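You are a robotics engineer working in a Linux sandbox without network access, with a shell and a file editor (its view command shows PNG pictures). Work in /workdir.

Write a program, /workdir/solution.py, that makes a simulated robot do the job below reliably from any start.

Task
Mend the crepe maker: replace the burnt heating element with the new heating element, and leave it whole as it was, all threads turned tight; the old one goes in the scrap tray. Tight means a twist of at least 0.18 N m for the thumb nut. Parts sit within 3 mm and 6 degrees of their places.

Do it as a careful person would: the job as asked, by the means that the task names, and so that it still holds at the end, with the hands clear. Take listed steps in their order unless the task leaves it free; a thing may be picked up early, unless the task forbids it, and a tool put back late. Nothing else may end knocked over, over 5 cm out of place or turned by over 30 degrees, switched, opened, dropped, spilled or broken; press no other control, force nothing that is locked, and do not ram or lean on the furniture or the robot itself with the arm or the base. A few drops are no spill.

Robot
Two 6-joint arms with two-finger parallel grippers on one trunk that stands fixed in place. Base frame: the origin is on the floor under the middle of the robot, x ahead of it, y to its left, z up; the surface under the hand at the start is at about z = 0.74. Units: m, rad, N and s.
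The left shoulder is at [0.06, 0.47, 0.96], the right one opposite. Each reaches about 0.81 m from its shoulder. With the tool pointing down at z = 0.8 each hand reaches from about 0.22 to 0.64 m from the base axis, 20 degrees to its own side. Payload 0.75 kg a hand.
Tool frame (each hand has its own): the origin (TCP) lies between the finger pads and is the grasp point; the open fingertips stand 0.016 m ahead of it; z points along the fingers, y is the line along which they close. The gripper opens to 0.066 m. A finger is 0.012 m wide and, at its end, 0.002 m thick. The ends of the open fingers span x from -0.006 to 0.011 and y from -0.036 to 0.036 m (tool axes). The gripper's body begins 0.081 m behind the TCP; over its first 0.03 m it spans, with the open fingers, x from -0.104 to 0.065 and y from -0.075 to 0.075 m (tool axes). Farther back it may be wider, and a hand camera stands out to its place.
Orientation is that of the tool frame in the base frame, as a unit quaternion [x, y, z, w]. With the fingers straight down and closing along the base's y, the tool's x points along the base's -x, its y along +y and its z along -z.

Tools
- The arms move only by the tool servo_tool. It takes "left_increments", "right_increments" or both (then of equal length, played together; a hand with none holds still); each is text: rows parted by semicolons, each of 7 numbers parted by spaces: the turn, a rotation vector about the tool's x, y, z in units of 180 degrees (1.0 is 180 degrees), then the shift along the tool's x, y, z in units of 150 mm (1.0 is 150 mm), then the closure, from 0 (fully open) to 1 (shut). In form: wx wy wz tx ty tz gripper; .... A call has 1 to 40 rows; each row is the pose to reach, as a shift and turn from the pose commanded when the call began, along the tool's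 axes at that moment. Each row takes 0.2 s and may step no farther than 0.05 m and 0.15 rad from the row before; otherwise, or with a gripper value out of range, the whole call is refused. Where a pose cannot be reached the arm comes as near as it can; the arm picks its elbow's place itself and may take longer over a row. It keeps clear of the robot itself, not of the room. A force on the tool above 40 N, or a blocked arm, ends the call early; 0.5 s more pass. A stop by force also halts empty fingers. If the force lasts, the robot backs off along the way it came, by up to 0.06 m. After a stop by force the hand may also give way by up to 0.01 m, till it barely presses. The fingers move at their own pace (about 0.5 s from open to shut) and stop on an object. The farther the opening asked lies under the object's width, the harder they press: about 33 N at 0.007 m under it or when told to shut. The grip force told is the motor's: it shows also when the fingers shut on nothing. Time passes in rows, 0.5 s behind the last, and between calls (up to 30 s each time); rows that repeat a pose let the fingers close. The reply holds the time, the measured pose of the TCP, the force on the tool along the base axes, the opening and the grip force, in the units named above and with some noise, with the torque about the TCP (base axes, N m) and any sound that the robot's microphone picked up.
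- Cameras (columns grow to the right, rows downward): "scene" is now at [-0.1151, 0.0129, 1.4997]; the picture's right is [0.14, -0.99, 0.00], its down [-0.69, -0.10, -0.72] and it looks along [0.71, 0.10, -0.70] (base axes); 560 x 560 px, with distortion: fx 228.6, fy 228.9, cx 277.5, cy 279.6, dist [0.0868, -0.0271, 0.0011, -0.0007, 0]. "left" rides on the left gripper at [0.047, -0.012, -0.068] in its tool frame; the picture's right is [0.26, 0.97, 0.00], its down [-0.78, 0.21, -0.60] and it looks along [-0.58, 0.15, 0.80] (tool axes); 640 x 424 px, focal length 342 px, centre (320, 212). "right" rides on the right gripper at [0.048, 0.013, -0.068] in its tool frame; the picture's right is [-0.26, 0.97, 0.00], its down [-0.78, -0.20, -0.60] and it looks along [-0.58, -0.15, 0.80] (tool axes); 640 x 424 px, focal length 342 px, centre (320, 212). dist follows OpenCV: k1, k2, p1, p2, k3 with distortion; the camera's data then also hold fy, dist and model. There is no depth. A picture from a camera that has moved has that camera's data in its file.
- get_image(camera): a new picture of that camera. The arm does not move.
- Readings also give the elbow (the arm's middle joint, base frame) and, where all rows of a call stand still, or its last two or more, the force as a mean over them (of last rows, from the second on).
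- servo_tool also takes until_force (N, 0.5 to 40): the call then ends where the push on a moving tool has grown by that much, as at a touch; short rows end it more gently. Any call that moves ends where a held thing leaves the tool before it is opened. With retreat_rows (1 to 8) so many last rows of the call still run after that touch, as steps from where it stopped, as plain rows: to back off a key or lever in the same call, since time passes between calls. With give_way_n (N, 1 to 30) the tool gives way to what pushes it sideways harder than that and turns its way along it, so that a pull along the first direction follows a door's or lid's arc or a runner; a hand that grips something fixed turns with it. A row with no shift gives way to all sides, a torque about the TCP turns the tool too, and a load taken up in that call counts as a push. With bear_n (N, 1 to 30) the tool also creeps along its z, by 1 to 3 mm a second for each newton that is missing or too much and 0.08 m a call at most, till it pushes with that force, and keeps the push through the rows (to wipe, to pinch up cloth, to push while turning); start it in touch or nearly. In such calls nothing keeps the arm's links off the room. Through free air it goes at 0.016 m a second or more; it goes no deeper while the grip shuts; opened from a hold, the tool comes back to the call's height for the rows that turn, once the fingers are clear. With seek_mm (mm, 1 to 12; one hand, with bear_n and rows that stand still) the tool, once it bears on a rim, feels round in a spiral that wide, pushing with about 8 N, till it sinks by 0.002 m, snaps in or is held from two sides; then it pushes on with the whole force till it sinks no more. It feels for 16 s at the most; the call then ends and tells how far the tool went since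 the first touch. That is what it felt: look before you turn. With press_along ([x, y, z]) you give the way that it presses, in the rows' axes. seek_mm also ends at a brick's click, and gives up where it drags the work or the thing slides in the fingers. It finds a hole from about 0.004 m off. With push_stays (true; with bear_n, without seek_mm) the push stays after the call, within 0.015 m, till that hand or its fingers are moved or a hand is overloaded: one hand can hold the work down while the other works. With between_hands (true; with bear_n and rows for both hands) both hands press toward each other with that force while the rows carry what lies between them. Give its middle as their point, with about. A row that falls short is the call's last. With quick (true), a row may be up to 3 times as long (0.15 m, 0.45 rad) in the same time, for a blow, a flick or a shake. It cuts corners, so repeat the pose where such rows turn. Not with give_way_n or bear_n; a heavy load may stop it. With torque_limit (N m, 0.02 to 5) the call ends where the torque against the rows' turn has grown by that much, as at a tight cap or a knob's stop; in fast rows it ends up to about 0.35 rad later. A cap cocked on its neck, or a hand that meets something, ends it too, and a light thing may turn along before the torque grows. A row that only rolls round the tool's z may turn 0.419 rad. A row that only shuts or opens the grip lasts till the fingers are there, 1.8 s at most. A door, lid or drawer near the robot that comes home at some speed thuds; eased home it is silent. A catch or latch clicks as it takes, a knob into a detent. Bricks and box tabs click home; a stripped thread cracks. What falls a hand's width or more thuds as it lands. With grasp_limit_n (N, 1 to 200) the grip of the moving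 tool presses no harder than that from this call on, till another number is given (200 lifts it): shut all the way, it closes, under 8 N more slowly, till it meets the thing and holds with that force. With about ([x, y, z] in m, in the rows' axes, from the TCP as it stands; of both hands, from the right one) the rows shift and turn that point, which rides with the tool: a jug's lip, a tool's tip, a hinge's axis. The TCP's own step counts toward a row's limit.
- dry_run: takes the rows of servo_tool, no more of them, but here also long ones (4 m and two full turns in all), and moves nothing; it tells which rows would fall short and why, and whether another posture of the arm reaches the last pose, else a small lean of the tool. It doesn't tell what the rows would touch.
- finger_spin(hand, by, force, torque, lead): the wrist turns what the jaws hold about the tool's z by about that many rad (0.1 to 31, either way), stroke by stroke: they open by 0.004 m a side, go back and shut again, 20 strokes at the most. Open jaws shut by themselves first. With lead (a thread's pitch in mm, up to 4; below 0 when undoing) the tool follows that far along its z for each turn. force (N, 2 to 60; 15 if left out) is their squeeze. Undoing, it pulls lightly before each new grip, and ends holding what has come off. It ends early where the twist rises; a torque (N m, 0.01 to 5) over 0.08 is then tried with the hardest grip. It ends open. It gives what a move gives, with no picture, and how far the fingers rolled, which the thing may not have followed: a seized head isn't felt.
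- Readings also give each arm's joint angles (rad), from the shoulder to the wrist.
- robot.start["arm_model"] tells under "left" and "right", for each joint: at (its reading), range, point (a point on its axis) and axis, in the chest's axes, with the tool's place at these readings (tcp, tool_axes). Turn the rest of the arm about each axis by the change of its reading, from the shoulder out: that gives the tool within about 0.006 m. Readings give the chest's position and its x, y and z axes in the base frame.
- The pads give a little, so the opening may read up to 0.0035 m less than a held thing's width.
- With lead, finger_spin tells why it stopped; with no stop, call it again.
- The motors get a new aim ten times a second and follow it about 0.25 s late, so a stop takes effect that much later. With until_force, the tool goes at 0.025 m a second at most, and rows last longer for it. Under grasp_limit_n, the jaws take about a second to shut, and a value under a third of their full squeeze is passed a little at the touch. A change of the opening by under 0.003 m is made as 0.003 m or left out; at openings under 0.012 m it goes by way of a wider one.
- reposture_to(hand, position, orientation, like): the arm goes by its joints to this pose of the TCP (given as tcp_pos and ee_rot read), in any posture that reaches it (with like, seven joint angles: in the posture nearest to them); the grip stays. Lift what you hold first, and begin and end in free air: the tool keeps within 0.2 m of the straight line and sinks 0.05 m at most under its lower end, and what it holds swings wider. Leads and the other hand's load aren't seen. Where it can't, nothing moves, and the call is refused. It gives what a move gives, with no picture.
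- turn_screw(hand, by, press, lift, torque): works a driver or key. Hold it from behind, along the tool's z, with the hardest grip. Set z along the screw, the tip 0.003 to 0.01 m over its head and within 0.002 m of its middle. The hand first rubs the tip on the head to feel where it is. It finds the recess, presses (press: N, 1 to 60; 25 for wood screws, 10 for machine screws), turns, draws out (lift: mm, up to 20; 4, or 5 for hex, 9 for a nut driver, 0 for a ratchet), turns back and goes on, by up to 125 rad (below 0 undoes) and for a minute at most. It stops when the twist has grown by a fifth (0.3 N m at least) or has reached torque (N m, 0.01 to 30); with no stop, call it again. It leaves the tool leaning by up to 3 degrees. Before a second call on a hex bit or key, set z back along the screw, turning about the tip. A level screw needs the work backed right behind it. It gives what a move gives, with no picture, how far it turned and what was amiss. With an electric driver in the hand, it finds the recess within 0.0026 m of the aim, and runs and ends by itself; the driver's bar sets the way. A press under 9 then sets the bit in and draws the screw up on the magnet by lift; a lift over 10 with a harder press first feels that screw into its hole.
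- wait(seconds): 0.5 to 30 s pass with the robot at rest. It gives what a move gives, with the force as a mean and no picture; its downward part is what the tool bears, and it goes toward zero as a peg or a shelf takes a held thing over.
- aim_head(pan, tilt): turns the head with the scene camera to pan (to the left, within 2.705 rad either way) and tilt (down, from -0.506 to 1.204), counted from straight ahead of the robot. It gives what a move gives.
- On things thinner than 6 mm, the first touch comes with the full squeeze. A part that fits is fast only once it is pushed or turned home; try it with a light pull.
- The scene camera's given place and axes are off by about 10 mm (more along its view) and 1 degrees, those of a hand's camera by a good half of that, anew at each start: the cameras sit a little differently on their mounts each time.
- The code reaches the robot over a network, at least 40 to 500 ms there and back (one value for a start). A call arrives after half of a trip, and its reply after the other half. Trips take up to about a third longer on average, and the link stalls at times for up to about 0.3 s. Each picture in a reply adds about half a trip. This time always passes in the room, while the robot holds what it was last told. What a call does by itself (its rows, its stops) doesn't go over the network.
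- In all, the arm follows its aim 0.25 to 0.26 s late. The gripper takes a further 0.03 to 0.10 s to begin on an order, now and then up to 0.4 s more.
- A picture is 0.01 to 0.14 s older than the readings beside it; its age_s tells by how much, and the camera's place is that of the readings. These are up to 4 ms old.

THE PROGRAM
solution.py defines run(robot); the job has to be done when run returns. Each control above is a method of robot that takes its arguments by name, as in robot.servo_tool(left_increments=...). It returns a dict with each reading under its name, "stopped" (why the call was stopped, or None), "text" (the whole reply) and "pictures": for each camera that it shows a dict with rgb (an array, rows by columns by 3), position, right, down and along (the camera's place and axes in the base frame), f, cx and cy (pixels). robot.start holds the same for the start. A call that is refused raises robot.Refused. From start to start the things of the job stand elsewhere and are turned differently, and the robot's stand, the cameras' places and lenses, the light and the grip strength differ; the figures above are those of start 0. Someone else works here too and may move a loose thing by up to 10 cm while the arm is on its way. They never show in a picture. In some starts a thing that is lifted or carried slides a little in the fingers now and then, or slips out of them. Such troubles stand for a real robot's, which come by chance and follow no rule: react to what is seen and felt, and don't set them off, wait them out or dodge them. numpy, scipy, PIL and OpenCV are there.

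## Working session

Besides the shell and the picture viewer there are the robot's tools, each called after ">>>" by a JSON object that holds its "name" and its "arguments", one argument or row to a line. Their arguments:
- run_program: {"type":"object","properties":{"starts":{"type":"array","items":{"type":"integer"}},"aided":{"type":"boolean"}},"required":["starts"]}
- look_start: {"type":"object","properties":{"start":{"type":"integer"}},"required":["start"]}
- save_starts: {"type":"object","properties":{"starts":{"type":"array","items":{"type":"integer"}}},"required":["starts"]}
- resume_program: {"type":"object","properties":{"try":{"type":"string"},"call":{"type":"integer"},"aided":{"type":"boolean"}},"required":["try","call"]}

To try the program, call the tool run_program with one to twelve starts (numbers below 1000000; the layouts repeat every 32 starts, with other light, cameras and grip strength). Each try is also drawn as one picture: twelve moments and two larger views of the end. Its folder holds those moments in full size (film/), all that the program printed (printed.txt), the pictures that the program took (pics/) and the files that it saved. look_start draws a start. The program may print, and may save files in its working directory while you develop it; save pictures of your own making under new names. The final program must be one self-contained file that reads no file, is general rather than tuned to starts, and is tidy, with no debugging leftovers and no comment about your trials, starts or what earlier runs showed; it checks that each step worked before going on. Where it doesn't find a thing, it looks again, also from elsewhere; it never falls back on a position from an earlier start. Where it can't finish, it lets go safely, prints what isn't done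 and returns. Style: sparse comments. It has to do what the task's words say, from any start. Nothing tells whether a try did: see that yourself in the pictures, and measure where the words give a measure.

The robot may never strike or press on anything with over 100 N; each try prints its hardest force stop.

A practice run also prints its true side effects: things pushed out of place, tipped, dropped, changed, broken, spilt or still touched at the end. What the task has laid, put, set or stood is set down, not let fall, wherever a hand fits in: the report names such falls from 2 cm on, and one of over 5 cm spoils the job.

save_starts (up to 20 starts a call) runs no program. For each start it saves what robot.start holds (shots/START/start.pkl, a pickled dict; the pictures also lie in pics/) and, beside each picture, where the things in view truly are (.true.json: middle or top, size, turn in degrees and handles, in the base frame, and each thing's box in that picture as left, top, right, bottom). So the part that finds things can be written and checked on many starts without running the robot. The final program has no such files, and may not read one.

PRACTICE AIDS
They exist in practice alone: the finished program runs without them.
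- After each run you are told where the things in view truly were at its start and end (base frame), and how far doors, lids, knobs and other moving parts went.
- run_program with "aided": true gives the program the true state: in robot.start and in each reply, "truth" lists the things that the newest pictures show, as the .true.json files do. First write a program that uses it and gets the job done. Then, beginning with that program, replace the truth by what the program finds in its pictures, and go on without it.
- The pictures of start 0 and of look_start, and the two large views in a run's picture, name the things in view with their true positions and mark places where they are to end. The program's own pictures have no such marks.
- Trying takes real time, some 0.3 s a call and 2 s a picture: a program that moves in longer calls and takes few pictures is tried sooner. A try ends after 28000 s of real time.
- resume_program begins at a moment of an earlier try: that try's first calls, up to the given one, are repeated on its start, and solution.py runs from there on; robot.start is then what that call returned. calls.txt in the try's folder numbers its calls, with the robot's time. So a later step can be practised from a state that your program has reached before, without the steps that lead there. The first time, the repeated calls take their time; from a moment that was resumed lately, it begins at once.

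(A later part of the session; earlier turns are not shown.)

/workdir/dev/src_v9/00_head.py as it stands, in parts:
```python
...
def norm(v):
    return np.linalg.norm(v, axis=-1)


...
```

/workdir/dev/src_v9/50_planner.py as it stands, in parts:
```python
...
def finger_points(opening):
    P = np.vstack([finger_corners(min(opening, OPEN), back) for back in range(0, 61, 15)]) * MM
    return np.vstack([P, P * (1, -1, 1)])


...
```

```bash
cd /workdir/dev; cat t39.py; echo -----; cat t40.py; echo ----; cat src/00_head.py | sed -n 1,88p; cat src/10_kin.py
```

```text
from t38 import *
free,hit,edge=[],[],[]
for s,path,t in D:
    if t.startswith('every'): free+=[(s,T) for T in path[11::3]]; continue
    m=re.search(r'short: row ([\d, ]+) \(row (\d+): ([^;]*); short by ([\d.]+) m',t)
    r=int(m[2])
    if 'body' in m[3] and r>12:
        free+=[(s,T) for T in path[11:r-1][::-1][::3]]; hit.append((s,path[r-1])); edge.append((s,path[r-2],path[r-1],float(m[4])))
if __name__=='__main__':
    print(len(free),len(hit))
    print(Counter(re.search(r'\(row (\d+): ([^;]*)',t).groups()[1]+('<=12' if int(re.search(r'\(row (\d+):',t)[1])<=12 else '') for _,_,t in D if not t.startswith('every')))
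    P=lambda L,p:np.array([apply(T,p)*(1,s,1) for s,T in L])
    ims=[]
    for name,p in (('tip',(0,0,.016)),('body',(0,0,-.09)),('wrist',(0,0,-.2))):
        f,h=P(free,p),P(hit,p)
        ims+=[plot([(f[::3,0],f[::3,2]),(h[:,0],h[:,2])],name+' xz'),plot([(f[::3,1],f[::3,0]),(h[:,1],h[:,0])],name+' yx'),plot([(f[:1,1],f[:1,2]),(h[:,1],h[:,2])],name+' yz')]
    cv2.imwrite('/tmp/a.png',mont(ims,3))
-----
from t39 import *
import itertools
from scipy.optimize import minimize
bad=[]
for s,path,t in D:
    m=re.search(r'\(row (\d+): joint 6',t)
    if m: r=int(m[1]); bad.append((inverse(s,path[r-1])[5],np.degrees(norm(rotvec(inv(path[0])@path[r-1])))))
print(np.percentile(np.abs(bad),[0,10,50,90,100],axis=0))
M=np.diag([1,-1,1,1.])
mir=lambda L:np.array([T if s>0 else M@T@M for s,T in L])
Fr,Hi=mir(free),mir(hit)
def pts(Ts,P): return Ts[:,None,:3,3]+P@Ts[:,:3,:3].transpose(0,2,1)
def boxd(W,xf,zt,yw=.6):
    d=np.stack([W[...,0]-xf,W[...,2]-zt,W[...,1]-yw],-1)
    return (norm(np.maximum(d,0))+np.minimum(d.max(-1),0)).min(1)
mid=lambda Ts:Ts[Ts[:,1,3]<.3]
F,H=mid(Fr),mid(Hi); F=F[(F[:,0,3]<.33)&(F[:,2,3]<.88)]
print(len(F),len(H))
def cloud(p):
    out=[finger_points(.046)]
    for (x0,x1,y,z) in p.reshape(-1,4): out.append(np.array([(x,g*y,z) for x in np.linspace(x0,x1,5) for g in(-1,0,1)]))
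    return np.vstack(out)
def report(P,xf,zt):
    a,b=boxd(pts(F,P),xf,zt),boxd(pts(H,P),xf,zt)
    print('free pct',np.round(np.percentile(a,[0,.1,1,3])*1e3,1),'hit pct',np.round(np.percentile(b,[0,10,50,90,99,100])*1e3,1))
    return a,b
if __name__=='__main__':
    P=np.vstack([finger_points(.046),HAND_CORNERS])
    for xf,zt in itertools.product((.19,.2,.21),(.82,.83)): print(xf,zt,end=' '); report(P,xf,zt)
    def cost(x):
        P=cloud(x[2:]); a,b=boxd(pts(F,P),*x[:2]),boxd(pts(H,P),*x[:2])
        return (np.maximum(0,.002-a).sum()+3*np.maximum(0,b+.002).sum())*1e3
    x=np.array([.2,.83,-.035,.075,.05,-.05,-.1,.065,.06,-.085])
    r=minimize(cost,x,method='Powell',options=dict(maxiter=6,xtol=1e-3)); print(r.x,r.fun); report(cloud(r.x[2:]),*r.x[:2])
----
"""Replaces the heating element of a crepe maker with two soft arms, guided by the hand cameras."""
import cv2
import numpy as np
from scipy.spatial.transform import Rotation

MM = 1e-3
DEG = np.pi / 180
TABLE = 0.74
SIDE = {'left': 1.0, 'right': -1.0}
X, Y, Z = np.eye(3)
ORIGIN = np.zeros(3)


# ---------------------------------------------------------------- poses

def tf(p=(0, 0, 0), w=(0, 0, 0)):
    T = np.eye(4)
    T[:3, :3] = cv2.Rodrigues(np.array(w, float))[0]
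    T[:3, 3] = p
    return T


def inv(T):
    out = np.eye(4)
    out[:3, :3] = T[:3, :3].T
    out[:3, 3] = -T[:3, :3].T @ T[:3, 3]
    return out


def rx(a):
    return tf(w=(a, 0, 0))


def ry(a):
    return tf(w=(0, a, 0))


def rz(a):
    return tf(w=(0, 0, a))


def up(z):
    return tf((0, 0, z))


def rotvec(T):
    return Rotation.from_matrix(T[:3, :3]).as_rotvec()


def twist(T):
    return np.r_[T[:3, 3], rotvec(T)]


def apply(T, P):
    return np.asarray(P, float) @ T[:3, :3].T + T[:3, 3]


def norm(v):
    return np.linalg.norm(v, axis=-1)


def unit(v):
    return v / (norm(v)[..., None] + 1e-12)


def wrap(a):
    return (a + np.pi) % (2 * np.pi) - np.pi


def yaw_of(T):
    return np.arctan2(T[1, 0] - T[0, 1], T[0, 0] + T[1, 1])


def tilt_of(T):
    return np.arccos(np.clip(T[2, 2], -1, 1))


def flat(x, y, z, yaw):
    return tf((x, y, z), (0, 0, yaw))


def levelled(T, point):
    """The level pose that leaves a point of a thing where it is."""
    return flat(*apply(T, point), yaw_of(T)) @ tf(-point)


def blend(A, B, t):
    return tf((B - A)[:3, 3] * t) @ A @ tf(w=rotvec(inv(A) @ B) * t)


# ---------------------------------------------------------------- arm geometry

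LOW = np.array([-3.0, -1.75, 0.2, -2.4, 0.2, -3.0])
HIGH = np.array([3.0, 1.2, 3.05, 2.4, 2.17, 3.0])
UPPER, FORE, HAND = np.array([0.05955, 0, 0.3]), 0.3, 0.1998


def shoulder(side):
    return np.array([0.06, 0.47 * side, 0.96])


def links(side, q):
    A = [tf(shoulder(side), (0, 0, -side * q[0]))]
    A.append(A[-1] @ ry(q[1]))
    A.append(A[-1] @ tf(UPPER, (0, q[2], 0)))
    A.append(A[-1] @ tf((0, 0, FORE), (0, 0, -side * q[3])))
    A.append(A[-1] @ ry(q[4]))
    A.append(A[-1] @ tf((0, 0, HAND), (0, 0, -side * q[5])))
    return A


def forward(side, q):
    return links(side, q)[-1]


def jacobian(side, q):
    A = links(side, q)
    axes = np.array([T[:3, 1] if i in (1, 2, 4) else -side * T[:3, 2] for i, T in enumerate(A)])
    return np.c_[np.cross(axes, [(A[-1] - T)[:3, 3] for T in A]), axes].T


def inverse(side, T):
    """Joints for a tool pose, elbow up; NaN where the wrist is out of reach."""
    w = T[:3, 3] - HAND * T[:3, 2] - shoulder(side)
    upper, crook = norm(UPPER), np.arctan2(UPPER[0], UPPER[2])
    cosine = (w @ w - upper ** 2 - FORE ** 2) / (2 * upper * FORE)
    if abs(cosine) > 1:
        return np.full(6, np.nan)
    bend, waist = np.arccos(cosine), np.arctan2(w[1], w[0])
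    lift = np.arctan2(norm(w[:2]), w[2]) - np.arctan2(FORE * np.sin(bend), upper + FORE * cosine) - crook
    R = inv(rz(waist) @ ry(lift + bend + crook)) @ T
    return np.array([-side * waist, lift, bend + crook, -side * np.arctan2(R[1, 2], R[0, 2]),
                     np.arccos(np.clip(R[2, 2], -1, 1)), -side * np.arctan2(R[2, 1], -R[2, 0])])


def down(p, yaw=0.0, pitch=0.0):
    """Fingers down. At yaw 0 they close along y and the camera looks along +x; pitch tips them that way."""
    return tf(p) @ rz(yaw) @ ry(np.pi - pitch)
```

```bash
cd /workdir/dev; cat src/60_handling.py; cat src/90_run.py
```

```text
# ---------------------------------------------------------------- taking and putting

LEANS = (0.4, 0.55, 0.72, 0.1)
ALONG_BAR = (0, 0.03, -0.03, 0.065, -0.065)
SWIVEL, RIM = np.array([(0, -80, 12.5), (0, 72, 4.2)]) * MM


class Handling(Looking):
    hemmed_in = None

    def attach(self, arm, part, pose):
        arm.load, arm.carried, arm.span = part, inv(arm.camera(arm.q)) @ pose, arm.opening
        part.fitted = False

    def take(self, arm, part, grip, spare=1.0):
        """Grips a part, in its seat or where it lies, at the tool pose grip in the part's frame."""
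        self.alone(arm)
        arm.grip = closure(opening_for(max(part.span(grip), 0.018), spare))
        arm.swing(part.pose @ grip @ up(-0.042), CLEAR)
        for last in (False, False, True):
            pic = self.see(arm, need=part.fitted)
            if part.fitted:
                part.pose = self.seat(part)
            if not self.spot(arm, pic, part, *((TRACKED, 18) if part.fitted else (LYING, 40))):
                self.lose(part, 'where it was')
            miss = twist(inv(part.pose @ grip) @ arm.pose)
            if last or (norm(miss[:2]) < 0.006 and norm(miss[3:]) < 0.12):
                break
            arm.line(part.pose @ grip @ up(-0.038))
        part.astray = not part.fitted
        arm.approach(part.pose @ grip)
        arm.fingers(0)
        if not arm.holds(part.span(grip)):
            raise Trouble('the fingers missed the %s' % part.name)
        self.attach(arm, part, part.pose)

    def lift(self, arm, height=0.03):
        arm.line(up(height) @ arm.pose, step=0.012)
        self.see(arm)

    def take_up(self, arm, part, grip, spare):
        """Takes and lifts a part that lies loose; one that sits badly in the fingers is set back."""
        self.take(arm, part, grip, spare)
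        self.lift(arm)
        x, _, z = apply(inv(arm.pose) @ arm.load_pose @ grip, PAD) - PAD
        if abs(x) > 0.013 or z > 0.002 + 0.28 * part.size[2]:
            self.let_go(arm)
            raise Trouble('the %s sat badly in the fingers' % part.name)

    def carry(self, arm, P):
        """Swings the load to the pose P, high enough to pass over the maker."""
        hang = max(arm.placing(Q)[2, 3] - arm.load.shape.cloud(Q)[:, 2].min() for Q in (arm.load_pose, P))
        arm.swing(arm.placing(P), max(CLEAR, TABLE + 0.14 + hang))

    def release(self, arm):
        part = arm.load
        part.pose, part.astray, arm.load = arm.load_pose, True, None
        arm.fingers(opening_for(arm.opening))
        arm.line(arm.pose @ up(-0.035))

    def put(self, arm, place):
        part = arm.load
        self.carry(arm, up(0.016) @ place)
        if arm.read('force')[2] > 14:
            raise Trouble('the %s has come down on something' % part.name)
        self.see(arm)
        arm.line(arm.placing(up(0.0005) @ place), step=0.006, free=False)
        self.release(arm)
        if tilt_of(place) < 0.01 and self.spot(arm, arm.look(), part, guess=place):
            part.pose = part.on_top(part.pose)

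    def lay(self, arm, places):
        """Puts what a hand holds down at the first of the places that it reaches."""
        grip = inv(arm.load_pose) @ arm.pose
        for spare, place in ((s, P) for s in (0.8, 0.2) for P in places):
            over = self.holdable(arm, arm.load, up(0.005) @ place, grip, spare)
            if over is not None:
                return self.put(arm, up(-0.005) @ over)
        raise Trouble('there is no place within reach for the %s' % arm.load.name)

    def let_go(self, *arms):
        """Lowers what the hands hold till it is borne, wherever that is, and opens them."""
        goals = {arm: arm.pose for arm in arms}
        for _ in range(35):
            if min(apply(arm.pose, PAD)[2] for arm in arms) < TABLE + 0.008:
                break
            goals = {arm: up(-0.007) @ T for arm, T in goals.items()}
            if not all(arm.reaches(T, spare=-0.3) for arm, T in goals.items()):
                break
            self.rig.play({arm: arm.path([T]) for arm, T in goals.items()})
            if any((arm.pose - T)[2, 3] > (0.005 if arm.read('force')[2] > 10 else 0.015) for arm, T in goals.items()):
                break
        self.rig.ease(*arms)
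        for arm in arms:
            self.release(arm)

    def pick(self, arm, part, grips, spare):
        """Takes a part from where it lies with the first of the grips that the arm can use."""
        for grip in grips:
            pose = self.holdable(arm, part, part.pose, grip, spare)
            if pose is not None:
                part.pose = pose
                self.take_up(arm, part, grip, 2 * spare)
                return True
        return False

    def transfer(self, part, places):
        """Brings a part to one of the places or, where no grip serves at both ends, a stage nearer."""
        for spare in (1.0, 0.3):
            grips = {arm: [G for G in part.grips if any(self.grips_at(arm, part, P, [G], spare) for P in places)]
                     for arm in self.arms}
            for arm in self.arms:
                if self.pick(arm, part, grips[arm], spare):
                    return self.lay(arm, places)
            for giver, taker in ((a, b) for a in self.arms for b in self.arms if grips[b]):
                if self.hand_over(part, giver, taker, grips[taker], spare):
                    return
        self.resettle(part, places[0], self.pinches(part))

    def tray_places(self):
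        """Poses of an element that lies flat in the tray, those nearest to its middle first."""
        if self.tray.astray:
            self.search(self.tray)
        shifts = sorted(((x, y, 0.004) for x in (0, -0.012, 0.012) for y in (0, -0.012, 0.012)), key=norm)
        return [self.tray.pose @ tf(shift) @ rz(yaw) @ tf((0, 0.006, 0))
                for shift in shifts for yaw in np.arange(24) * np.pi / 12]

    def plate_top(self):
        """Poses of an element that lies on the fitted plate, clear of the nuts, its block toward the right hand."""
        top = self.seat(self.plate) @ up(0.0425)
        return [top @ rz(angle * DEG) @ tf(shift * X) @ rz(np.pi / 2)
                for shift in (0.012, 0.03) for angle in (-30, -45, 30, 45, -60, -75)]

    def hand_over(self, part, giver, taker, wanted, spare):
        """Lays a part where the taker can use one of the grips that it wants: on the plate if the table has no room.
        A giver that needs another grip for that first turns the part."""
        usable = self.grips_at(giver, part, part.pose, None, spare)
        near = part.pose[:2, 3] if giver is taker else (self.table.low[0] + 0.13, -0.06)
        yaws = np.array([-90, -120, 180, -150, -60, 150, -30, 90, 120, 0][:10 // len(part.turns) or 1]) * DEG
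        gap, overhang = 0.01 + 0.01 * spare, 0.02 * (spare < 0.5)
        places = list(self.free_places(part.foot, near, yaws, self.footprints(part), gap, overhang, 0.25))
        last_resort = part.shape is ELEMENT and self.plate.fitted and giver is not taker and spare < 0.5
        aloft = [P for P in self.plate_top() if last_resort and self.grips_at(taker, part, P, wanted, spare + 0.4)]
        for P in places + aloft if usable else ():
            grips = self.grips_at(giver, part, P, usable, spare + 0.2)
            if grips and self.grips_at(taker, part, P, wanted, spare + 0.4):
                self.pick(giver, part, grips, spare)
                self.lay(giver, [P])
                return True
        needed = [G for G in part.grips if any(self.grips_at(giver, part, P, [G], spare + 0.2) for P in aloft)]
        return bool(usable and needed) and self.hand_over(part, giver, giver, needed, spare)

    def stow(self, part):
        """Sees to it that a part lies at its park."""
        for _ in range(6):
            self.ready(part)
            misses = [norm(apply(part.pose @ turn - part.park, part.foot)).max() for turn in part.turns]
            if min(misses) < 0.025 and self.grips_at(self.left, part, part.pose, part.upright, 0.1):
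                return
            self.plan_parks(part)
            self.transfer(part, [part.park])
        raise Trouble('the %s cannot be laid aside' % part.name)

    # parts that have fallen

    def ready(self, part):
        """Finds a part that has gone astray, and sets it upright if it has tumbled."""
        for _ in range(6):
            if part.astray:
                self.search(part)
            if not part.tumbled(part.pose):
                return
            if part.shape is not ELEMENT:
                self.resettle(part, part.park, self.turnings(part, part.pose), self.pinches(part))
            elif not self.turn_over(part):
                self.resettle(part, part.park, self.pinches(part))
        raise Trouble('the %s cannot be set upright' % part.name)

    def turnings(self, part, pose):
        """Ways to turn a tumbled part a stage toward upright: its pose, the grip, and the attitude to let it go in."""
        if part.shape is ELEMENT:
            return [(pose, ry(np.pi) @ tips(SWIVEL * (1, 1, -1), np.pi / 2, 0.7) @ up(0.006), rx(-1.22))]
        if part is self.bar:
            return [(pose, tf(part.middle) @ rx(-np.pi / 2) @ tips((x, 0, 0), yaw, pitch), rx(0.84))
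                    for x in ALONG_BAR for pitch in (0, 0.3, -0.3, 0.6) for yaw in (0, np.pi)]
        tilt = tilt_of(pose)
        excess = tilt - np.pi / 2 * (tilt > 2)
        leans = [(a, b) for a in LEANS for b in LEANS if -0.1 < excess - a - b < 0.33]
        return [(P, tf(part.middle) @ ry(-tilt) @ T @ up(0.003 * (tilt < 2)), ry(tilt - before - after))
                for before, after in sorted(leans, key=lambda ab: abs(excess - sum(ab))) for P in part.variants(pose)
                for T in (tips((0, 0, 0), 0, -before), tips((0, 0, 0), np.pi, before))]

    def pinches(self, part):
        """Ways to get a part out of a tight place, from any side, and to set it down the same way up."""
        frames = [(P, flat(*apply(P, part.heart + shift * X), np.arctan2(-x, y)) @ rx(np.arcsin(z)))
                  for shift in (ALONG_BAR if part is self.bar else [0]) for P in part.variants(part.pose)
                  for x, y, z in P[:3, :3].T[part.size < (0.03 if part.tumbled(P) else 0.05)] if abs(z) < 0.75]
        if part.shape is NUT and len(frames) < 6:
            frames += [(frames[0][0], flat(*part.centre, yaw)) for yaw in np.arange(12) * np.pi / 12]
        return [(P, inv(P) @ frame @ rx(roll) @ tips((0, 0, 0), yaw, pitch) @ up(0.0025), part.rest(P))
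                for roll in (0, 0.3, -0.3) for pitch in (0, 0.35, -0.35, 0.7, -0.7, 1.0)
                for P, frame in frames for yaw in (0, np.pi)]

    def handy(self, part, pose, spare):
        """Whether a part that lies at this pose can be taken on from there."""
        if not part.tumbled(pose):
            return any(self.grips_at(arm, part, pose, None, spare) for arm in self.arms)
        return any(self.can(arm, P @ grip, spare, self.things(part), opening_for(part.span(grip)))
                   for P, grip, _ in self.turnings(part, pose)[:24] for arm in self.arms)

    def open_places(self, part, goal, gap, overhang):
        """A choice of free places all over the table, most of them near the goal."""
        yaws = np.arange(12) * np.pi / 6
        places = list(self.free_places(part.foot, goal[:2, 3], yaws, self.footprints(part), gap, overhang, 0.9))
        return [places[int(k)] for k in np.geomspace(1, len(places), 300) - 1] if places else []

    def turn_over(self, part):
        """Takes an element that lies on its back by the ends of its block, and stands it aslant on its rim.
        The block swivels between the fingers as the hand comes down."""
        pose, grip, _ = self.turnings(part, part.pose)[0]
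        things, opening, way = self.things(part), opening_for(part.span(grip)), []
        for slant, pitch in ((70, 70), (58, 70), (45, 64), (30, 52), (15, 40), (0, 28)):
            S = tf((0, 0.0004 * slant, 0)) @ tf(RIM) @ rx(-slant * DEG) @ tf(-RIM)
            way.append(tips(apply(S, SWIVEL), -np.pi / 2, -pitch * DEG) @ up(0.006))
        for arm, spare in ((arm, spare) for spare in (0.7, 0.25) for arm in self.arms):
            if not self.can(arm, pose @ grip, spare, things, opening):
                continue
            for P in self.open_places(part, part.park, 0.02, -0.02):
                if all(self.can(arm, P @ T, spare, things, opening) for T in way) and self.handy(part, P, spare):
                    self.take_up(arm, part, grip, spare)
                    self.carry(arm, up(0.02) @ P @ way[0] @ inv(arm.pose) @ arm.load_pose)
                    say('turn over', mmdeg(P), arm.q)
                    arm.line(*(up(0.002) @ P @ T for T in way[1:]), step=0.012, free=False)
                    arm.carried = inv(arm.camera(arm.q)) @ P
                    say('turned', arm.read('force'), arm.opening)
                    self.let_go(arm)
                    return True
        return False

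    def resettle(self, part, goal, *choices):
        """Takes a part in the first of the ways that will do, and sets it down in the open, toward a goal."""
        things = self.things(part)
        leeways = (0.7, 0.02, -0.02), (0.25, 0.02, -0.02), (0.1, 0.008, 0.02 * (part.shape is not NUT))
        for ways, (spare, gap, overhang) in ((ways, leeway) for ways in choices for leeway in leeways):
            places = self.open_places(part, goal, gap, overhang)
            for arm, (pose, grip, attitude) in ((arm, way) for arm in self.arms for way in ways):
                if not self.can(arm, pose @ grip, spare, things, opening_for(max(part.span(grip), 0.018), spare)):
                    continue
                opening = opening_for(part.span(grip))
                held, rest = part.grounded(attitude), part.grounded(part.rest(attitude))
                held = up(MM + np.clip(-apply(held @ grip, finger_points(opening))[:, 2].min(), 0, 0.007)) @ held
                for P in places:
                    if (self.can(arm, P @ held @ grip, spare + 0.2, things, opening)
                            and self.handy(part, P @ rest, spare + 0.3)):
                        part.pose = pose
                        self.take_up(arm, part, grip, spare)
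                        return self.put(arm, P @ held)
        self.hemmed_in, part.astray = part, True
        raise Trouble('the %s is out of reach' % part.name)


# ---------------------------------------------------------------- fitting parts over pins

class Fitting(Handling):
    """holes names, for each arm at work, the point of the load that has to pass over a pin."""

    def borne(self, holes):
        """The pose of a load that is held by one hand or by two."""
        if len(holes) == 1:
            return next(iter(holes)).load_pose
        a, b = (apply(arm.load_pose, holes[arm]) for arm in self.arms)
        x = unit(b - a)
        P = flat(*(a + b) / 2, np.arctan2(x[1], x[0])) @ ry(-np.arcsin(x[2]))
        return P @ tf(-sum(holes.values()) / 2)

    def bring(self, holes, *places, step=0.006, free=True):
        P, way = self.borne(holes), []
        for A, B in zip((P,) + places, places):
            move = twist(inv(A) @ B)
            n = int(max(norm(move[:3]) / step, norm(move[3:]) / 0.05)) + 1
            way += [blend(A, B, k / n) @ inv(P) for k in range(1, n + 1)]
        self.rig.move({arm: arm.checked([arm.solve(D @ arm.pose) for D in way]) for arm in holes}, free)

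    def offset(self, arm, hole):
        """How far a hole of the load is from its place, along the maker's axes."""
        return apply(inv(self.seat(arm.load)) @ arm.load_pose, hole) - hole

    def shoulder_step(self, arm, hole, height):
        """The step of the shoulder alone that lowers a hole to a height over its place."""
        depth = max(0.0, self.offset(arm, hole)[2] - height)
        return np.eye(6)[1] * arm.joint_steps(apply(arm.load_pose, hole), -depth * Z)[1]

    def sink(self, holes, height):
        self.rig.move({arm: arm.nudged(self.shoulder_step(arm, hole, height)) for arm, hole in holes.items()})
        for arm in holes:
            self.see(arm)
        log('sunk', [np.round((self.offset(arm, hole)) * 1e3, 1) for arm, hole in holes.items()], [arm.read('force') for arm in holes])
        return max(self.offset(arm, hole)[2] for arm, hole in holes.items())

    def aim_at(self, holes, mouth, oriented):
        """Hovers just over the pins' tips, and turns the wrists till the shoulders need only sink."""
        for _ in range(5):
            for arm in holes:
                self.see(arm, need=True)
            misses = {arm: mouth * Z - self.offset(arm, hole) for arm, hole in holes.items()}
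            along, steps = np.mean([miss[0] for miss in misses.values()]), {}
            for arm, hole in holes.items():
                shift = self.rig.anchor[:3, :3] @ (along, *misses[arm][1:])
                turn = wrap(yaw_of(self.rig.anchor) - yaw_of(arm.load_pose)) if oriented else None
                step = arm.joint_steps(apply(arm.load_pose, hole), shift, turn)
                step[1] *= 1 + 2 * MM / shift[2] if shift[2] < -3.2 * MM else 0
                steps[arm] = step * (np.abs(step) > [1, 0, 1, 2.2e-3, 2.2e-3, 5e-3])
            log('aim', [np.round(m * 1e3, 1) for m in misses.values()], [np.round(s * 1e3, 1) for s in steps.values()])
            if not np.any(list(steps.values())):
                return
            self.rig.move({arm: arm.nudged(step) for arm, step in steps.items()})

    def feel_round(self, holes, radius, oriented):
        """Circles with the wrists while the load bears on the pins."""
        t = np.arange(1, 19) / 18
        spiral = np.c_[np.cos(16 * t), np.sin(16 * t), 0 * t, np.sin(11 * t) / 0.09] * (radius * t)[:, None]
        path, aims = np.vstack([spiral, np.zeros(4)]), {}
        for arm, hole in holes.items():
            start, point = arm.joints_of(arm.aim), apply(arm.load_pose, hole)
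            steps = [arm.joint_steps(point, p[:3], p[3] if oriented else None) * (0, 0, 0, 1, 1, 1) for p in path]
            aims[arm] = [forward(arm.side, start + step) for step in steps]
        self.rig.move(aims)

    def slip_on(self, holes, mouth, oriented=False, deep=False):
        """Lowers the load till its holes have passed the tips of their pins, at the height mouth over its seat."""
        part = next(iter(holes)).load

        def passes(depth):
            return (self.sink(holes, mouth - depth) < mouth - 0.002
                    and (not deep or self.sink(holes, mouth - 0.011) < mouth - 0.006))

        for attempt in range(4):
            seat = self.seat(part)
            if part.shape is NUT:
                seat = flat(*seat[:3, 3], yaw_of(self.borne(holes)))
            self.bring(holes, up(mouth + 0.008) @ seat, free=attempt == 0)
            self.aim_at(holes, mouth, oriented)
            if passes(0.005):
                return
            self.feel_round(holes, (3 + attempt) * MM, oriented)
            if passes(0.0035):
                return
        raise Trouble('the %s does not go on' % part.name)

    def offer(self, part, seat, mouth):
        """Carries a part with the left hand to over its pins."""
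        arm = self.left
        self.ready(part)
        grips = [G for G in part.upright if self.can(arm, seat @ G, 0.5)]
        if not self.pick(arm, part, grips, 0.3):
            self.stow(part)
            if not self.pick(arm, part, grips, 0.1):
                raise Trouble('the %s is out of reach' % part.name)
        self.carry(arm, up(mouth + 0.02) @ seat)
        self.see(arm, need=True)
        if tilt_of(inv(arm.load_pose) @ arm.pose) < np.pi - 0.12:
            raise Trouble('the %s is askew in the fingers' % part.name)

    def leave_seated(self, arm):
        part = arm.load
        self.rig.ease(arm)
        self.release(arm)
        part.fitted, part.astray = True, False
        self.check_seated(arm, part)

    def check_seated(self, arm, part):
        pic = self.see(arm)
        fit = find(pic, part.shape, self.seat(part), TRACKED * (1, 1, 1, 3, 3, 3), [(HOUSING, self.rig.anchor)])
        P = inv(self.seat(part)) @ pic.pose @ fit.T
        spot = part.spot * (-arm.side, 1, 1)
        say('seated', part.name, '%.2f' % fit.share, mmdeg(P), np.round((apply(P, spot) - spot) * 1e3, 1))
        miss = apply(P, spot) - spot
        if fit.share < 0.55 or norm(miss[:2]) > 0.005 or not -0.005 < miss[2] < 0.0035 or norm(rotvec(P)) > 8 * DEG:
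            part.pose = pic.pose @ fit.T
            self.lose(part, 'down in its seat')

    def look_up(self, part):
        """Finds a part that has gone astray, which may have dropped into its seat."""
        if part.astray:
            self.search(part)
            x, y, z = apply(inv(self.seat(part)) @ part.pose, part.middle) - part.middle
            height = 0.017 if part.shape is NUT else 0.003
            part.fitted = np.hypot(x, y) < 0.005 and abs(z) < height and tilt_of(part.pose) < 0.15


def run(robot):
    job = Job(robot)

    def attempt(name, step, tries):
        for count in range(tries):
            try:
                if count:
                    job.recover()
                step()
                return True
            except (Trouble, ValueError, robot.Refused) as trouble:
                print('%s: %s' % (name, trouble))
        return False

    steps = job.steps()
    while steps and attempt(*steps[0], tries=6):
        steps.pop(0)
    undone = [name for name, _ in steps]
    if not attempt('take the hands away', job.retire, tries=3):
        undone.append('take the hands away')
    print('Not done: ' + '; '.join(undone) if undone else 'Done.')
```

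```bash
cd /workdir/dev; cat t38.py; cat xbody.py; python3 t39.py
```

```text
from lib import *
import re
from collections import Counter
D=[x for s in range(4) for x in pickle.load(open(f'/workdir/runs/027_start{s}/body.pkl','rb'))]
if __name__=='__main__':
    for k,v in Counter(re.sub(r'[-0-9.]+','N',t)[:260] for _,_,t in D).most_common(12): print(v,k)


def run(robot):
    job = Job(robot); rig = job.rig; rng = np.random.default_rng(START)
    arm = rig.left if START % 2 == 0 else rig.right; s = arm.side
    job.rest(*job.arms)
    arm.swing(down((0.36, 0.3 * s, 1.0)))
    out, t0 = [], time.time()
    while time.time() - t0 < 420:
        T = tips((rng.uniform(0.16, 0.36), s * rng.uniform(-0.2, 0.75), 0.745), rng.uniform(-np.pi, np.pi), rng.uniform(-0.6, 0.9))
        way = [up(z) @ T for z in np.arange(0.24, -0.001, -0.01)]
        if not arm.reaches(*way, spare=0.1): continue
        a, b = arm.q, inverse(s, way[0])
        path = [forward(s, a + (b - a) * k / 12) for k in range(1, 12)] + way
        arm.grip = 0.3
        try:
            r = robot.dry_run(**{arm.name + '_increments': arm.rows([(P, 0.3) for P in path])})
        except robot.Refused as e:
            log('refused', e); continue
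        out.append((s, path, r['text']))
        if len(out) < 8: log(mmdeg(T), r['text'])
    pickle.dump(out, open('body.pkl', 'wb')); print(len(out))
20007 748
Counter({"the arm would meet the robot's body": 748, 'joint 6 at its end (1 is at the shoulder)<=12': 235, 'the arm is stretched<=12': 9, 'joint 5 at its end (1 is at the shoulder)<=12': 4, 'joint 5, 6 at its end (1 is at the shoulder)<=12': 2})
```

View /tmp/a.png

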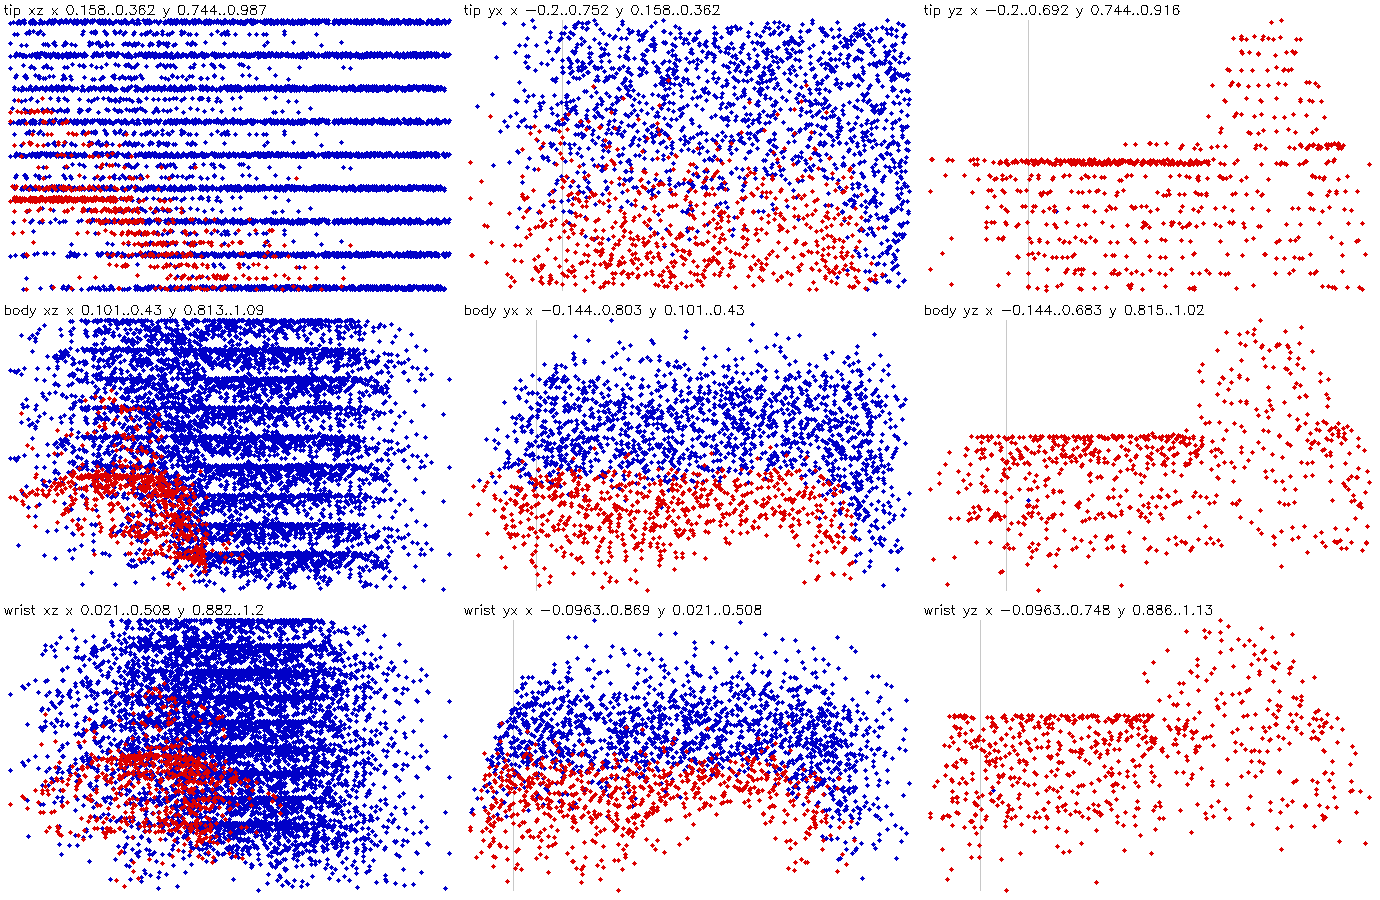

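```bash
cd /workdir/dev; cat > t41.py <<'E'
from t39 import *
from scipy.optimize import minimize
M=np.diag([1,-1,1,1.])
mir=lambda L:np.array([T if s>0 else M@T@M for s,T in L])
Fr,Hi=mir(free),mir(hit)
Fr=Fr[(Fr[:,0,3]<.34)&(Fr[:,2,3]<.96)]
def pts(Ts,P): return Ts[:,None,:3,3]+P@Ts[:,:3,:3].transpose(0,2,1)
def sd(d): return norm(np.maximum(d,0))+np.minimum(d.max(-1),0)
def dist(W,x):
    xf,zt,yw,r,zb=x[:5]
    a=sd(np.stack([W[...,0]-xf,W[...,2]-zt,np.abs(W[...,1])-yw],-1)).min(1)
    b=sd(np.stack([np.hypot(W[...,0]-.06,np.abs(W[...,1])-.47)-r,W[...,2]-zb],-1)).min(1)
    return np.minimum(a,b)
FP=finger_points(.046)[::1]
def cloud(p):
    x0,x1,y,x2,x3,y2,z=p
    return np.vstack([FP,[(x,g*y,z) for x in (x0,x1) for g in(-1,1)],[(x,g*y2,z) for x in (x2,x3) for g in(-1,1)]])
def report(x):
    P=cloud(x[5:]); a,b=dist(pts(Fr,P),x),dist(pts(Hi,P),x)
    print(np.round(x,3),'\n free pct',np.round(np.percentile(a,[0,.1,1,3])*1e3,1),'hit pct',np.round(np.percentile(b,[0,10,50,90,97,99,100])*1e3,1))
    return a,b
if __name__=='__main__':
    print(len(Fr),len(Hi),len(FP))
    x=np.array([.183,.83,.58,.12,.92,-.026,.018,.068,-.083,.056,.03,-.08]); report(x)
    def cost(x):
        P=cloud(x[5:]); a,b=dist(pts(Fr,P),x),dist(pts(Hi,P),x)
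        return (np.maximum(0,.002-a).sum()+6*np.maximum(0,b+.002).sum())*1e3
    r=minimize(cost,x,method='Powell',options=dict(maxiter=4,xtol=1e-3,direc=np.eye(12)*.01)); a,b=report(r.x)
    for i in np.argsort(-b)[:14]: print(round(b[i]*1e3,1),np.round(Hi[i][:3,3],3),np.round(Hi[i][:3,2],2),np.round(Hi[i][:3,0],2))
E
time python3 t41.py
```

```text
13603 748 40
[ 0.183  0.83   0.58   0.12   0.92  -0.026  0.018  0.068 -0.083  0.056  0.03  -0.08 ] 
 free pct [-24.3 -17.1  -6.9   0. ] hit pct [-34.3 -15.4  -5.6   3.   17.1  25.7  33.5]
[ 0.185  0.833  0.623  0.112  0.91  -0.027  0.022  0.065 -0.092  0.054  0.028 -0.08 ] 
 free pct [-18.8 -11.6  -4.9  -0.4] hit pct [-28.8 -11.   -6.8  -0.7   2.    5.2  16.7]
16.7 [0.3   0.065 0.757] [ 0.76  0.07 -0.64] [-0.64 -0.06 -0.77]
10.8 [0.17  0.685 0.838] [ 0.03  0.45 -0.89] [0.05 0.89 0.45]
10.1 [0.209 0.62  0.761] [-0.03 -0.02 -1.  ] [-0.83 -0.55  0.03]
8.6 [0.307 0.524 0.768] [ 0.36  0.23 -0.9 ] [0.76 0.5  0.43]
7.4 [0.309 0.226 0.797] [ 0.47  0.31 -0.83] [0.69 0.46 0.56]
6.3 [0.23  0.647 0.761] [ 0.02 -0.02 -1.  ] [ 0.69 -0.72  0.03]
5.4 [0.244 0.329 0.761] [ 0.01 -0.09 -1.  ] [ 0.09 -0.99  0.09]
5.4 [0.255 0.532 0.771] [ 0.17  0.31 -0.93] [-0.45 -0.82 -0.36]
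5.0 [0.226 0.209 0.827] [ 0.76 -0.05 -0.65] [-0.65  0.05 -0.76]
4.9 [0.214 0.512 0.841] [-0.01 -0.01 -1.  ] [-0.61 -0.79  0.01]
4.7 [0.295 0.401 0.768] [ 0.31  0.29 -0.91] [0.67 0.61 0.42]
4.6 [0.191 0.637 0.771] [-0.02 -0.05 -1.  ] [ 0.37  0.93 -0.05]
4.1 [0.165 0.491 0.93 ] [-0.14  0.15 -0.98] [-0.66  0.72  0.2 ]
3.3 [0.286 0.211 0.758] [ 0.73 -0.07 -0.68] [-0.67  0.06 -0.74]
real	1m10.207s
user	1m2.578s
sys	0m6.386s
```

```bash
cd /workdir/runs; grep -c "out of reach" 0{16,17,18,19,20,21,22,23}*/printed.txt | grep -v ":0"; grep -h "out of reach" 0{16,17,18,19,20,21,22,23}*/printed.txt | sort | uniq -c; cat /workdir/dev/simall.sh /workdir/dev/rep.sh; sed -n 1,200p /workdir/dev/sim.py
```

```text
016_start65/printed.txt:5
016_start69/printed.txt:3
018_start103/printed.txt:1
018_start118/printed.txt:1
018_start123/printed.txt:2
018_start129/printed.txt:5
019_start163/printed.txt:1
023_start237/printed.txt:5
      1 !! lay the new element ready: a move was cut short (out of reach) (call 108)
      1 !! lay the new element ready: a move was cut short (out of reach) (call 81)
      1 !! lay the new element ready: the new element is out of reach (call 101)
      1 !! lay the new element ready: the new element is out of reach (call 102)
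      1 !! lay the new element ready: the new element is out of reach (call 103)
      1 !! lay the new element ready: the new element is out of reach (call 104)
      1 !! lay the new element ready: the new element is out of reach (call 105)
      1 !! lay the new element ready: the new element is out of reach (call 268)
      1 !! lay the new element ready: the new element is out of reach (call 269)
      1 !! lay the new element ready: the new element is out of reach (call 270)
      1 !! righting: the burnt element is out of reach (call 289)
      1 !! righting: the burnt element is out of reach (call 291)
      1 !! take the clamp bar off: the clamp bar is out of reach (call 221)
      1 !! take the clamp bar off: the clamp bar is out of reach (call 242)
      1 !! take the clamp bar off: the clamp bar is out of reach (call 248)
      1 !! take the clamp bar off: the clamp bar is out of reach (call 253)
      1 !! take the clamp bar off: the clamp bar is out of reach (call 258)
      1 !! take the clamp bar off: the clamp bar is out of reach (call 263)
      5 lay the burnt element in the scrap tray: a move was cut short (out of reach)
#!/bin/bash
# simall.sh [DROP SEED]: the stand-in on the tables that real runs measured
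export OMP_NUM_THREADS=1
for f in /workdir/runs/${RUNS:-01[4-9]}_*/state_1.pkl; do s=${f#*start}; s=${s%/*}; echo $((s%32)) $f $s; done | xargs -P2 -L1 bash -c 'TAG=$2 STATE=$1 python3 sim.py $0 '"$*"' 2>&1 | sed "s/^/$2:/"'
#!/bin/bash
echo "ok $(grep -c 'left out: \[\]' /tmp/o.txt) of $(grep -c 'left out' /tmp/o.txt)"; grep -vE 'left out: \[\]|:end ' /tmp/o.txt | cut -c1-150 | awk -F'(' '!s[$1]++' | head -${1:-14}
"""Kinematic stand-in: runs solution.py against an ideal robot. usage: sim.py START [DROP_CHANCE SEED]"""
import sys,os,pickle,json,numpy as np,types,time
from scipy.spatial.transform import Rotation as Rot
start=int(sys.argv[1]); CH=float(sys.argv[2]) if len(sys.argv)>2 else 0; rng=np.random.default_rng([start,int(sys.argv[3]) if len(sys.argv)>3 else 0])
D='/tmp/sim_start'+os.environ.get('TAG',str(start)); os.makedirs(D,exist_ok=True); os.chdir(D)
for f in os.listdir('.'): os.remove(f)
S=types.ModuleType('s'); exec(compile(open('/workdir/solution.py').read(),'solution.py','exec'),S.__dict__)
sys.path.insert(0,'/workdir/dev'); from lay import layout
from numpy import pi
tf,inv,up,rx,ry,rz,flat,apply,norm,TABLE=S.tf,S.inv,S.up,S.rx,S.ry,S.rz,S.flat,S.apply,S.norm,S.TABLE
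class Refused(Exception): pass
J=[None]; L=layout(start)
tr=lambda n:flat(*L[n]['centre'][:2],TABLE,np.radians(L[n]['yaw']))
TB=pickle.load(open('/workdir/dev/tables.pkl','rb'))[start]
if os.environ.get('STATE'):
    st=pickle.load(open(os.environ['STATE'],'rb')); J_=float(os.environ.get('JIT',0)); jit=lambda:tf(np.r_[rng.normal(0,J_,2),0])
    TB=dict(table=st['table'],tray=jit()@st['parts']['scrap tray']['pose'],new=jit()@st['parts']['new element']['pose']); TB['table']['low']+=rng.normal(0,J_,2)
    tr=lambda n:st['home']
FL=float(os.environ.get('FLIP',0))
W={}; HELD={}; DROPS=[]
def true(p):
    for h,(q,rel) in HELD.items():
        if q is p:
            P=r.T[h]@rel; d=apply(P,p.spot)-apply(J[0].seat(p),p.spot)
            return up(-d[2])@P if p is J[0].new and norm(d[:2])<.01 and d[2]<0 else P
    return W[p] if p in W else J[0].seat(p)
def lower(p,P):
    j=J[0]; things=[(S.HOUSING,j.rig.anchor)]+[(q.shape,true(q)) for q in j.parts[:-1] if q is not p]
    P=up(TABLE-p.shape.cloud(P)[:,2].min())@P
    while min(s.distance(p.shape.cloud(inv(T)@P)).min() for s,T in things)<0: P=up(.001)@P
    return P
def settle(p,P,thrown=False):
    j=J[0]; c=apply(P,p.middle); d=c-apply(j.seat(p),p.middle)
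    if not thrown and norm(d[:2])<(.005 if d[2]>-.004 else .04) and d[2]<.016: W.pop(p,None); return
    t=S.tilt_of(P); b=np.arctan2(P[1,2],P[0,2])
    if thrown: c=c+np.r_[rng.normal(0,.025 if p.shape is S.NUT else .012,2),0]; c[:2]=np.clip(c[:2],j.table.low+.02,j.table.high-.02)
    if p.shape is S.NUT:
        t=rng.choice([0,.8,pi/2,pi/2,pi]) if thrown else 0 if t<.58 else .8 if t<1.1 else pi/2 if t<2.04 else pi
        A=rz(rng.uniform(0,7) if thrown else b)@ry(t)
    else:
        A=rz(np.arctan2(P[1,0],P[0,0])+thrown*rng.normal(0,.25))@rx(pi/2*(p.shape is S.BAR and (rng.random()<.5 if thrown else abs(P[2,1])>.89)))
    if p.shape is S.ELEMENT and (rng.random()<FL if thrown else P[2,2]<-.3): A=A@rz(pi*(P[2,2]<0))@p.rest(rx(pi))
    Q=lower(p,tf(c)@A@tf(-p.middle))
    if p.shape is not S.NUT and p.shape.cloud(Q)[:,2].min()>TABLE+.01 and thrown:
        Q=min((lower(p,tf(c)@tf(w=a*np.array([np.cos(k),np.sin(k),0]))@A@tf(-p.middle)) for a in(0,.15,.3,.45) for k in np.arange(8)*pi/4),key=lambda Q:apply(Q,p.middle)[2])
    W[p]=Q
    if thrown: DROPS.append(p.name); S.log('DROP',p.name,np.round(apply(inv(j.rig.anchor)@Q,p.middle)*1e3),'tilt %.0f'%np.degrees(S.tilt_of(Q)))
class Robot:
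    Refused=Refused
    def __init__(s):
        s.start=pickle.load(open(f'/workdir/shots/{start}/start.pkl','rb')); s.start['truth']=list(L.values())
        s.T={h:tf(s.start[h+'_tcp_pos'],Rot.from_quat(s.start[h+'_ee_rot']).as_rotvec()) for h in S.SIDE}; s.op={h:.066 for h in S.SIDE}; s.t=0; s.C=dict(s.T); s.rows=0; s.F=0
    def reply(s,**k):
        r=dict(s.start); r.update(text='',stopped=None,clock=s.t); r.update(k)
        for h in S.SIDE:
            r[h+'_tcp_pos']=list(s.T[h][:3,3]); r[h+'_ee_rot']=list(Rot.from_matrix(s.T[h][:3,:3]).as_quat()); r[h+'_opening']=s.op[h]; r[h+'_force']=[0,0,s.F]
            r[h+'_joint angles']=list(np.insert(S.inverse(S.SIDE[h],s.T[h]),2,0)); r[h+'_wrist_torque']=[0,0,0.5*(s.op[h]<.03)]
        return r
    def shut(s,h):
        j=J[0]; p=apply(s.T[h],S.PAD); c=[(norm(apply(j.rig.anchor,(g*.13,0,.1))-p),.0355,None) for g in(-1,1) if j.plate.fitted and .05<s.op[h]<.06]
        for part in j.parts[:-1]:
            P=true(part); w=part.span(inv(P)@s.T[h])
            c+=[(norm(apply(P,part.spot*(g,1,1)+(x,0,0))-p),w,part) for g in(-1,1) for x in((0,.03,-.03,.065,-.065) if part is j.bar else(0,))]
        d,w,part=min(c,key=lambda c:c[0])
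        if d>.014: return 0
        if part: HELD[h]=part,inv(s.T[h])@true(part)
        return w
    def drop(s,h,thrown=False):
        if h in HELD:
            p=HELD[h][0]; P=true(p); del HELD[h]
            if not HELD: settle(p,P,thrown)
    def servo_tool(s,**k):
        n=0; stopped='torque' if 'torque_limit' in k else None; s.F=0
        for h in S.SIDE:
            if h+'_increments' not in k: continue
            rows=[np.array(r.split(),float) for r in k[h+'_increments'].split(';')]; A=s.C[h]; B=A; qr=S.inverse(S.SIDE[h],s.T[h]); n=len(rows); q0=S.inverse(S.SIDE[h],A)
            assert n<=40
            if 'torque_limit' in k: rows=rows[:5]
            slip=h in HELD and n>7 and all(r[6]==1 for r in rows) and max(norm(r[3:6]) for r in rows)>.5 and DROPS.count(HELD[h][0].name)<2 and rng.random()<CH
            if slip: rows=rows[:1+int(rng.random()**1.5*n)]; stopped='left the tool'
            for r in rows:
                C=A@tf(r[3:6]*.15,r[:3]*pi); d=S.twist(inv(B)@C); B=C; q=S.inverse(S.SIDE[h],C)
                assert norm(d[:3])<=.05 and (norm(d[3:])<=.15 or (norm(d[3:5])<.003 and abs(d[5])<.419)),(h,d)
                assert np.all(q>S.LOW-.1) and np.all(q<S.HIGH+.1) and np.abs(q-q0).max()<.6,(h,q,q0); q0=q; qr=np.clip(qr,q-S.FRICTION*.9,q+S.FRICTION*.9)
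                s.C[h]=B; s.T[h]=S.forward(S.SIDE[h],qr-getattr(J[0].rig,h).sag(qr)); o=.066*(1-r[6])
                if o>.001: s.drop(h); s.op[h]=o
                elif h not in HELD and s.op[h]>.001 and abs(s.op[h]-.0355)>1e-6: s.op[h]=s.shut(h)
                if h in HELD and HELD[h][0].shape is S.ELEMENT:
                    p=HELD[h][0]
                    while apply(true(p),S.RIM)[2]<TABLE+.003 and abs(HELD[h][1][1,0])>.9 and true(p)[2,1]<-.02: HELD[h]=p,HELD[h][1]@tf(S.SWIVEL)@rx(.01*np.sign(true(p)[2,2]))@tf(-S.SWIVEL)
            if slip: s.drop(h,True); s.op[h]=0
            if stopped and 'tool' in stopped: s.C[h]=s.T[h]
            if h in HELD and HELD[h][0] is J[0].plate and len(HELD)==1 and (lower(J[0].plate,true(J[0].plate))-true(J[0].plate))[2,3]>0: s.F=12
        s.t+=.2*n+.7; s.rows+=n
        return s.reply(stopped=stopped)
    def get_image(s,camera):
        p=dict(s.start['pictures'][camera])
        if camera in S.SIDE:
            C=s.T[camera]@S.MOUNT[camera]; p.update(position=C[:3,3],right=C[:3,0],down=C[:3,1],along=C[:3,2]); p['rgb']=p['rgb'][:40,:40]
        return s.reply(pictures={camera:p})
    def wait(s,seconds): s.t+=seconds; return s.reply()
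    def aim_head(s,**k): return s.reply()
_find=S.find
def find(pic,shape,T,*a,**k):
    if pic.w==560 and J[0].home is None: return _find(pic,shape,T,*a,**k)
    ps=[p for p in J[0].parts if p.shape is shape]
    if ps:
        p=min(ps,key=lambda p:norm(apply(true(p)-T,p.middle))); P=true(p)
        if shape is S.NUT: P=tf(apply(P,p.middle))@tf(w=Rot.align_vectors([P[:3,2]],[T[:3,2]])[0].as_rotvec())@tf(w=S.rotvec(T))@tf(-p.middle)
        elif shape is not S.ELEMENT: P=min((P@tf(p.middle)@t@tf(-p.middle) for t in(np.eye(4),rz(pi),rx(pi),ry(pi))),key=lambda Q:norm(S.rotvec(inv(Q)@T)))
        if norm(apply(P-T,p.middle))>.025 or norm(S.rotvec(inv(P)@T))>.4: return S.Fit(inv(pic.pose)@T,np.eye(6),.2,20.)
        T=P
    return S.Fit(inv(pic.pose)@T,np.eye(6)*1e6,1.,200.)
S.find=find
def scan(pic,shape,poses,size,*a,**k):
    if pic.w==560: return [tr('crepe maker housing')]
    return [true(p) for p in J[0].parts if shape in(p.shape,S.CORES.get(p.shape)) and np.abs(apply(true(p)-poses[0],p.middle)[:2]).max()<size]
S.scan=scan; S.spin=lambda pic,shape,core,T:T; S.in_view=lambda *a:1; S.Picture.blank=lambda *a:None
S.Arm.find_mount=lambda s:True
_p=S.Arm.pressing; S.Arm.pressing=lambda s,T,f:_p(s,T,f if f[2]>0 else -8*S.Z)
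def rt(s,pic):
    if s.home is None: s.rig.anchor=tr('crepe maker housing')
    t=S.Table.__new__(S.Table); vars(t).update(TB['table']); t.tray=TB['tray']; t.rings=lambda:[S.levelled(W[p],p.middle) for p in(s.new,s.old) if p in W]; return t
S.Job.read_table=rt
S.dump_state=lambda j,k:S.log('STATE',k,S.NCALL,r.t)
S.say=lambda *a:(S.log('**',*a),print(start,*a) if str(a[0]).startswith(('!!','Trace')) and 'slipped' not in a[0] else 0)
_init=S.Job.__init__
def init(s,r):
    _init(s,r); J[0]=s; W[s.new]=flat(*TB['new'][:2,3],TABLE,S.yaw_of(TB['new'])); W[s.tray]=TB['tray']
S.Job.__init__=init
t0=time.time(); r=Robot(); S.run(r); print(start,'left out:',[p.name for p in W if p not in(J[0].old,J[0].tray)],round(r.t),'s',S.NCALL,S.NPIC,len(DROPS),'drops','cpu %.0f'%(time.time()-t0))
if os.environ.get('POST'): exec(open(os.environ['POST']).read())
```

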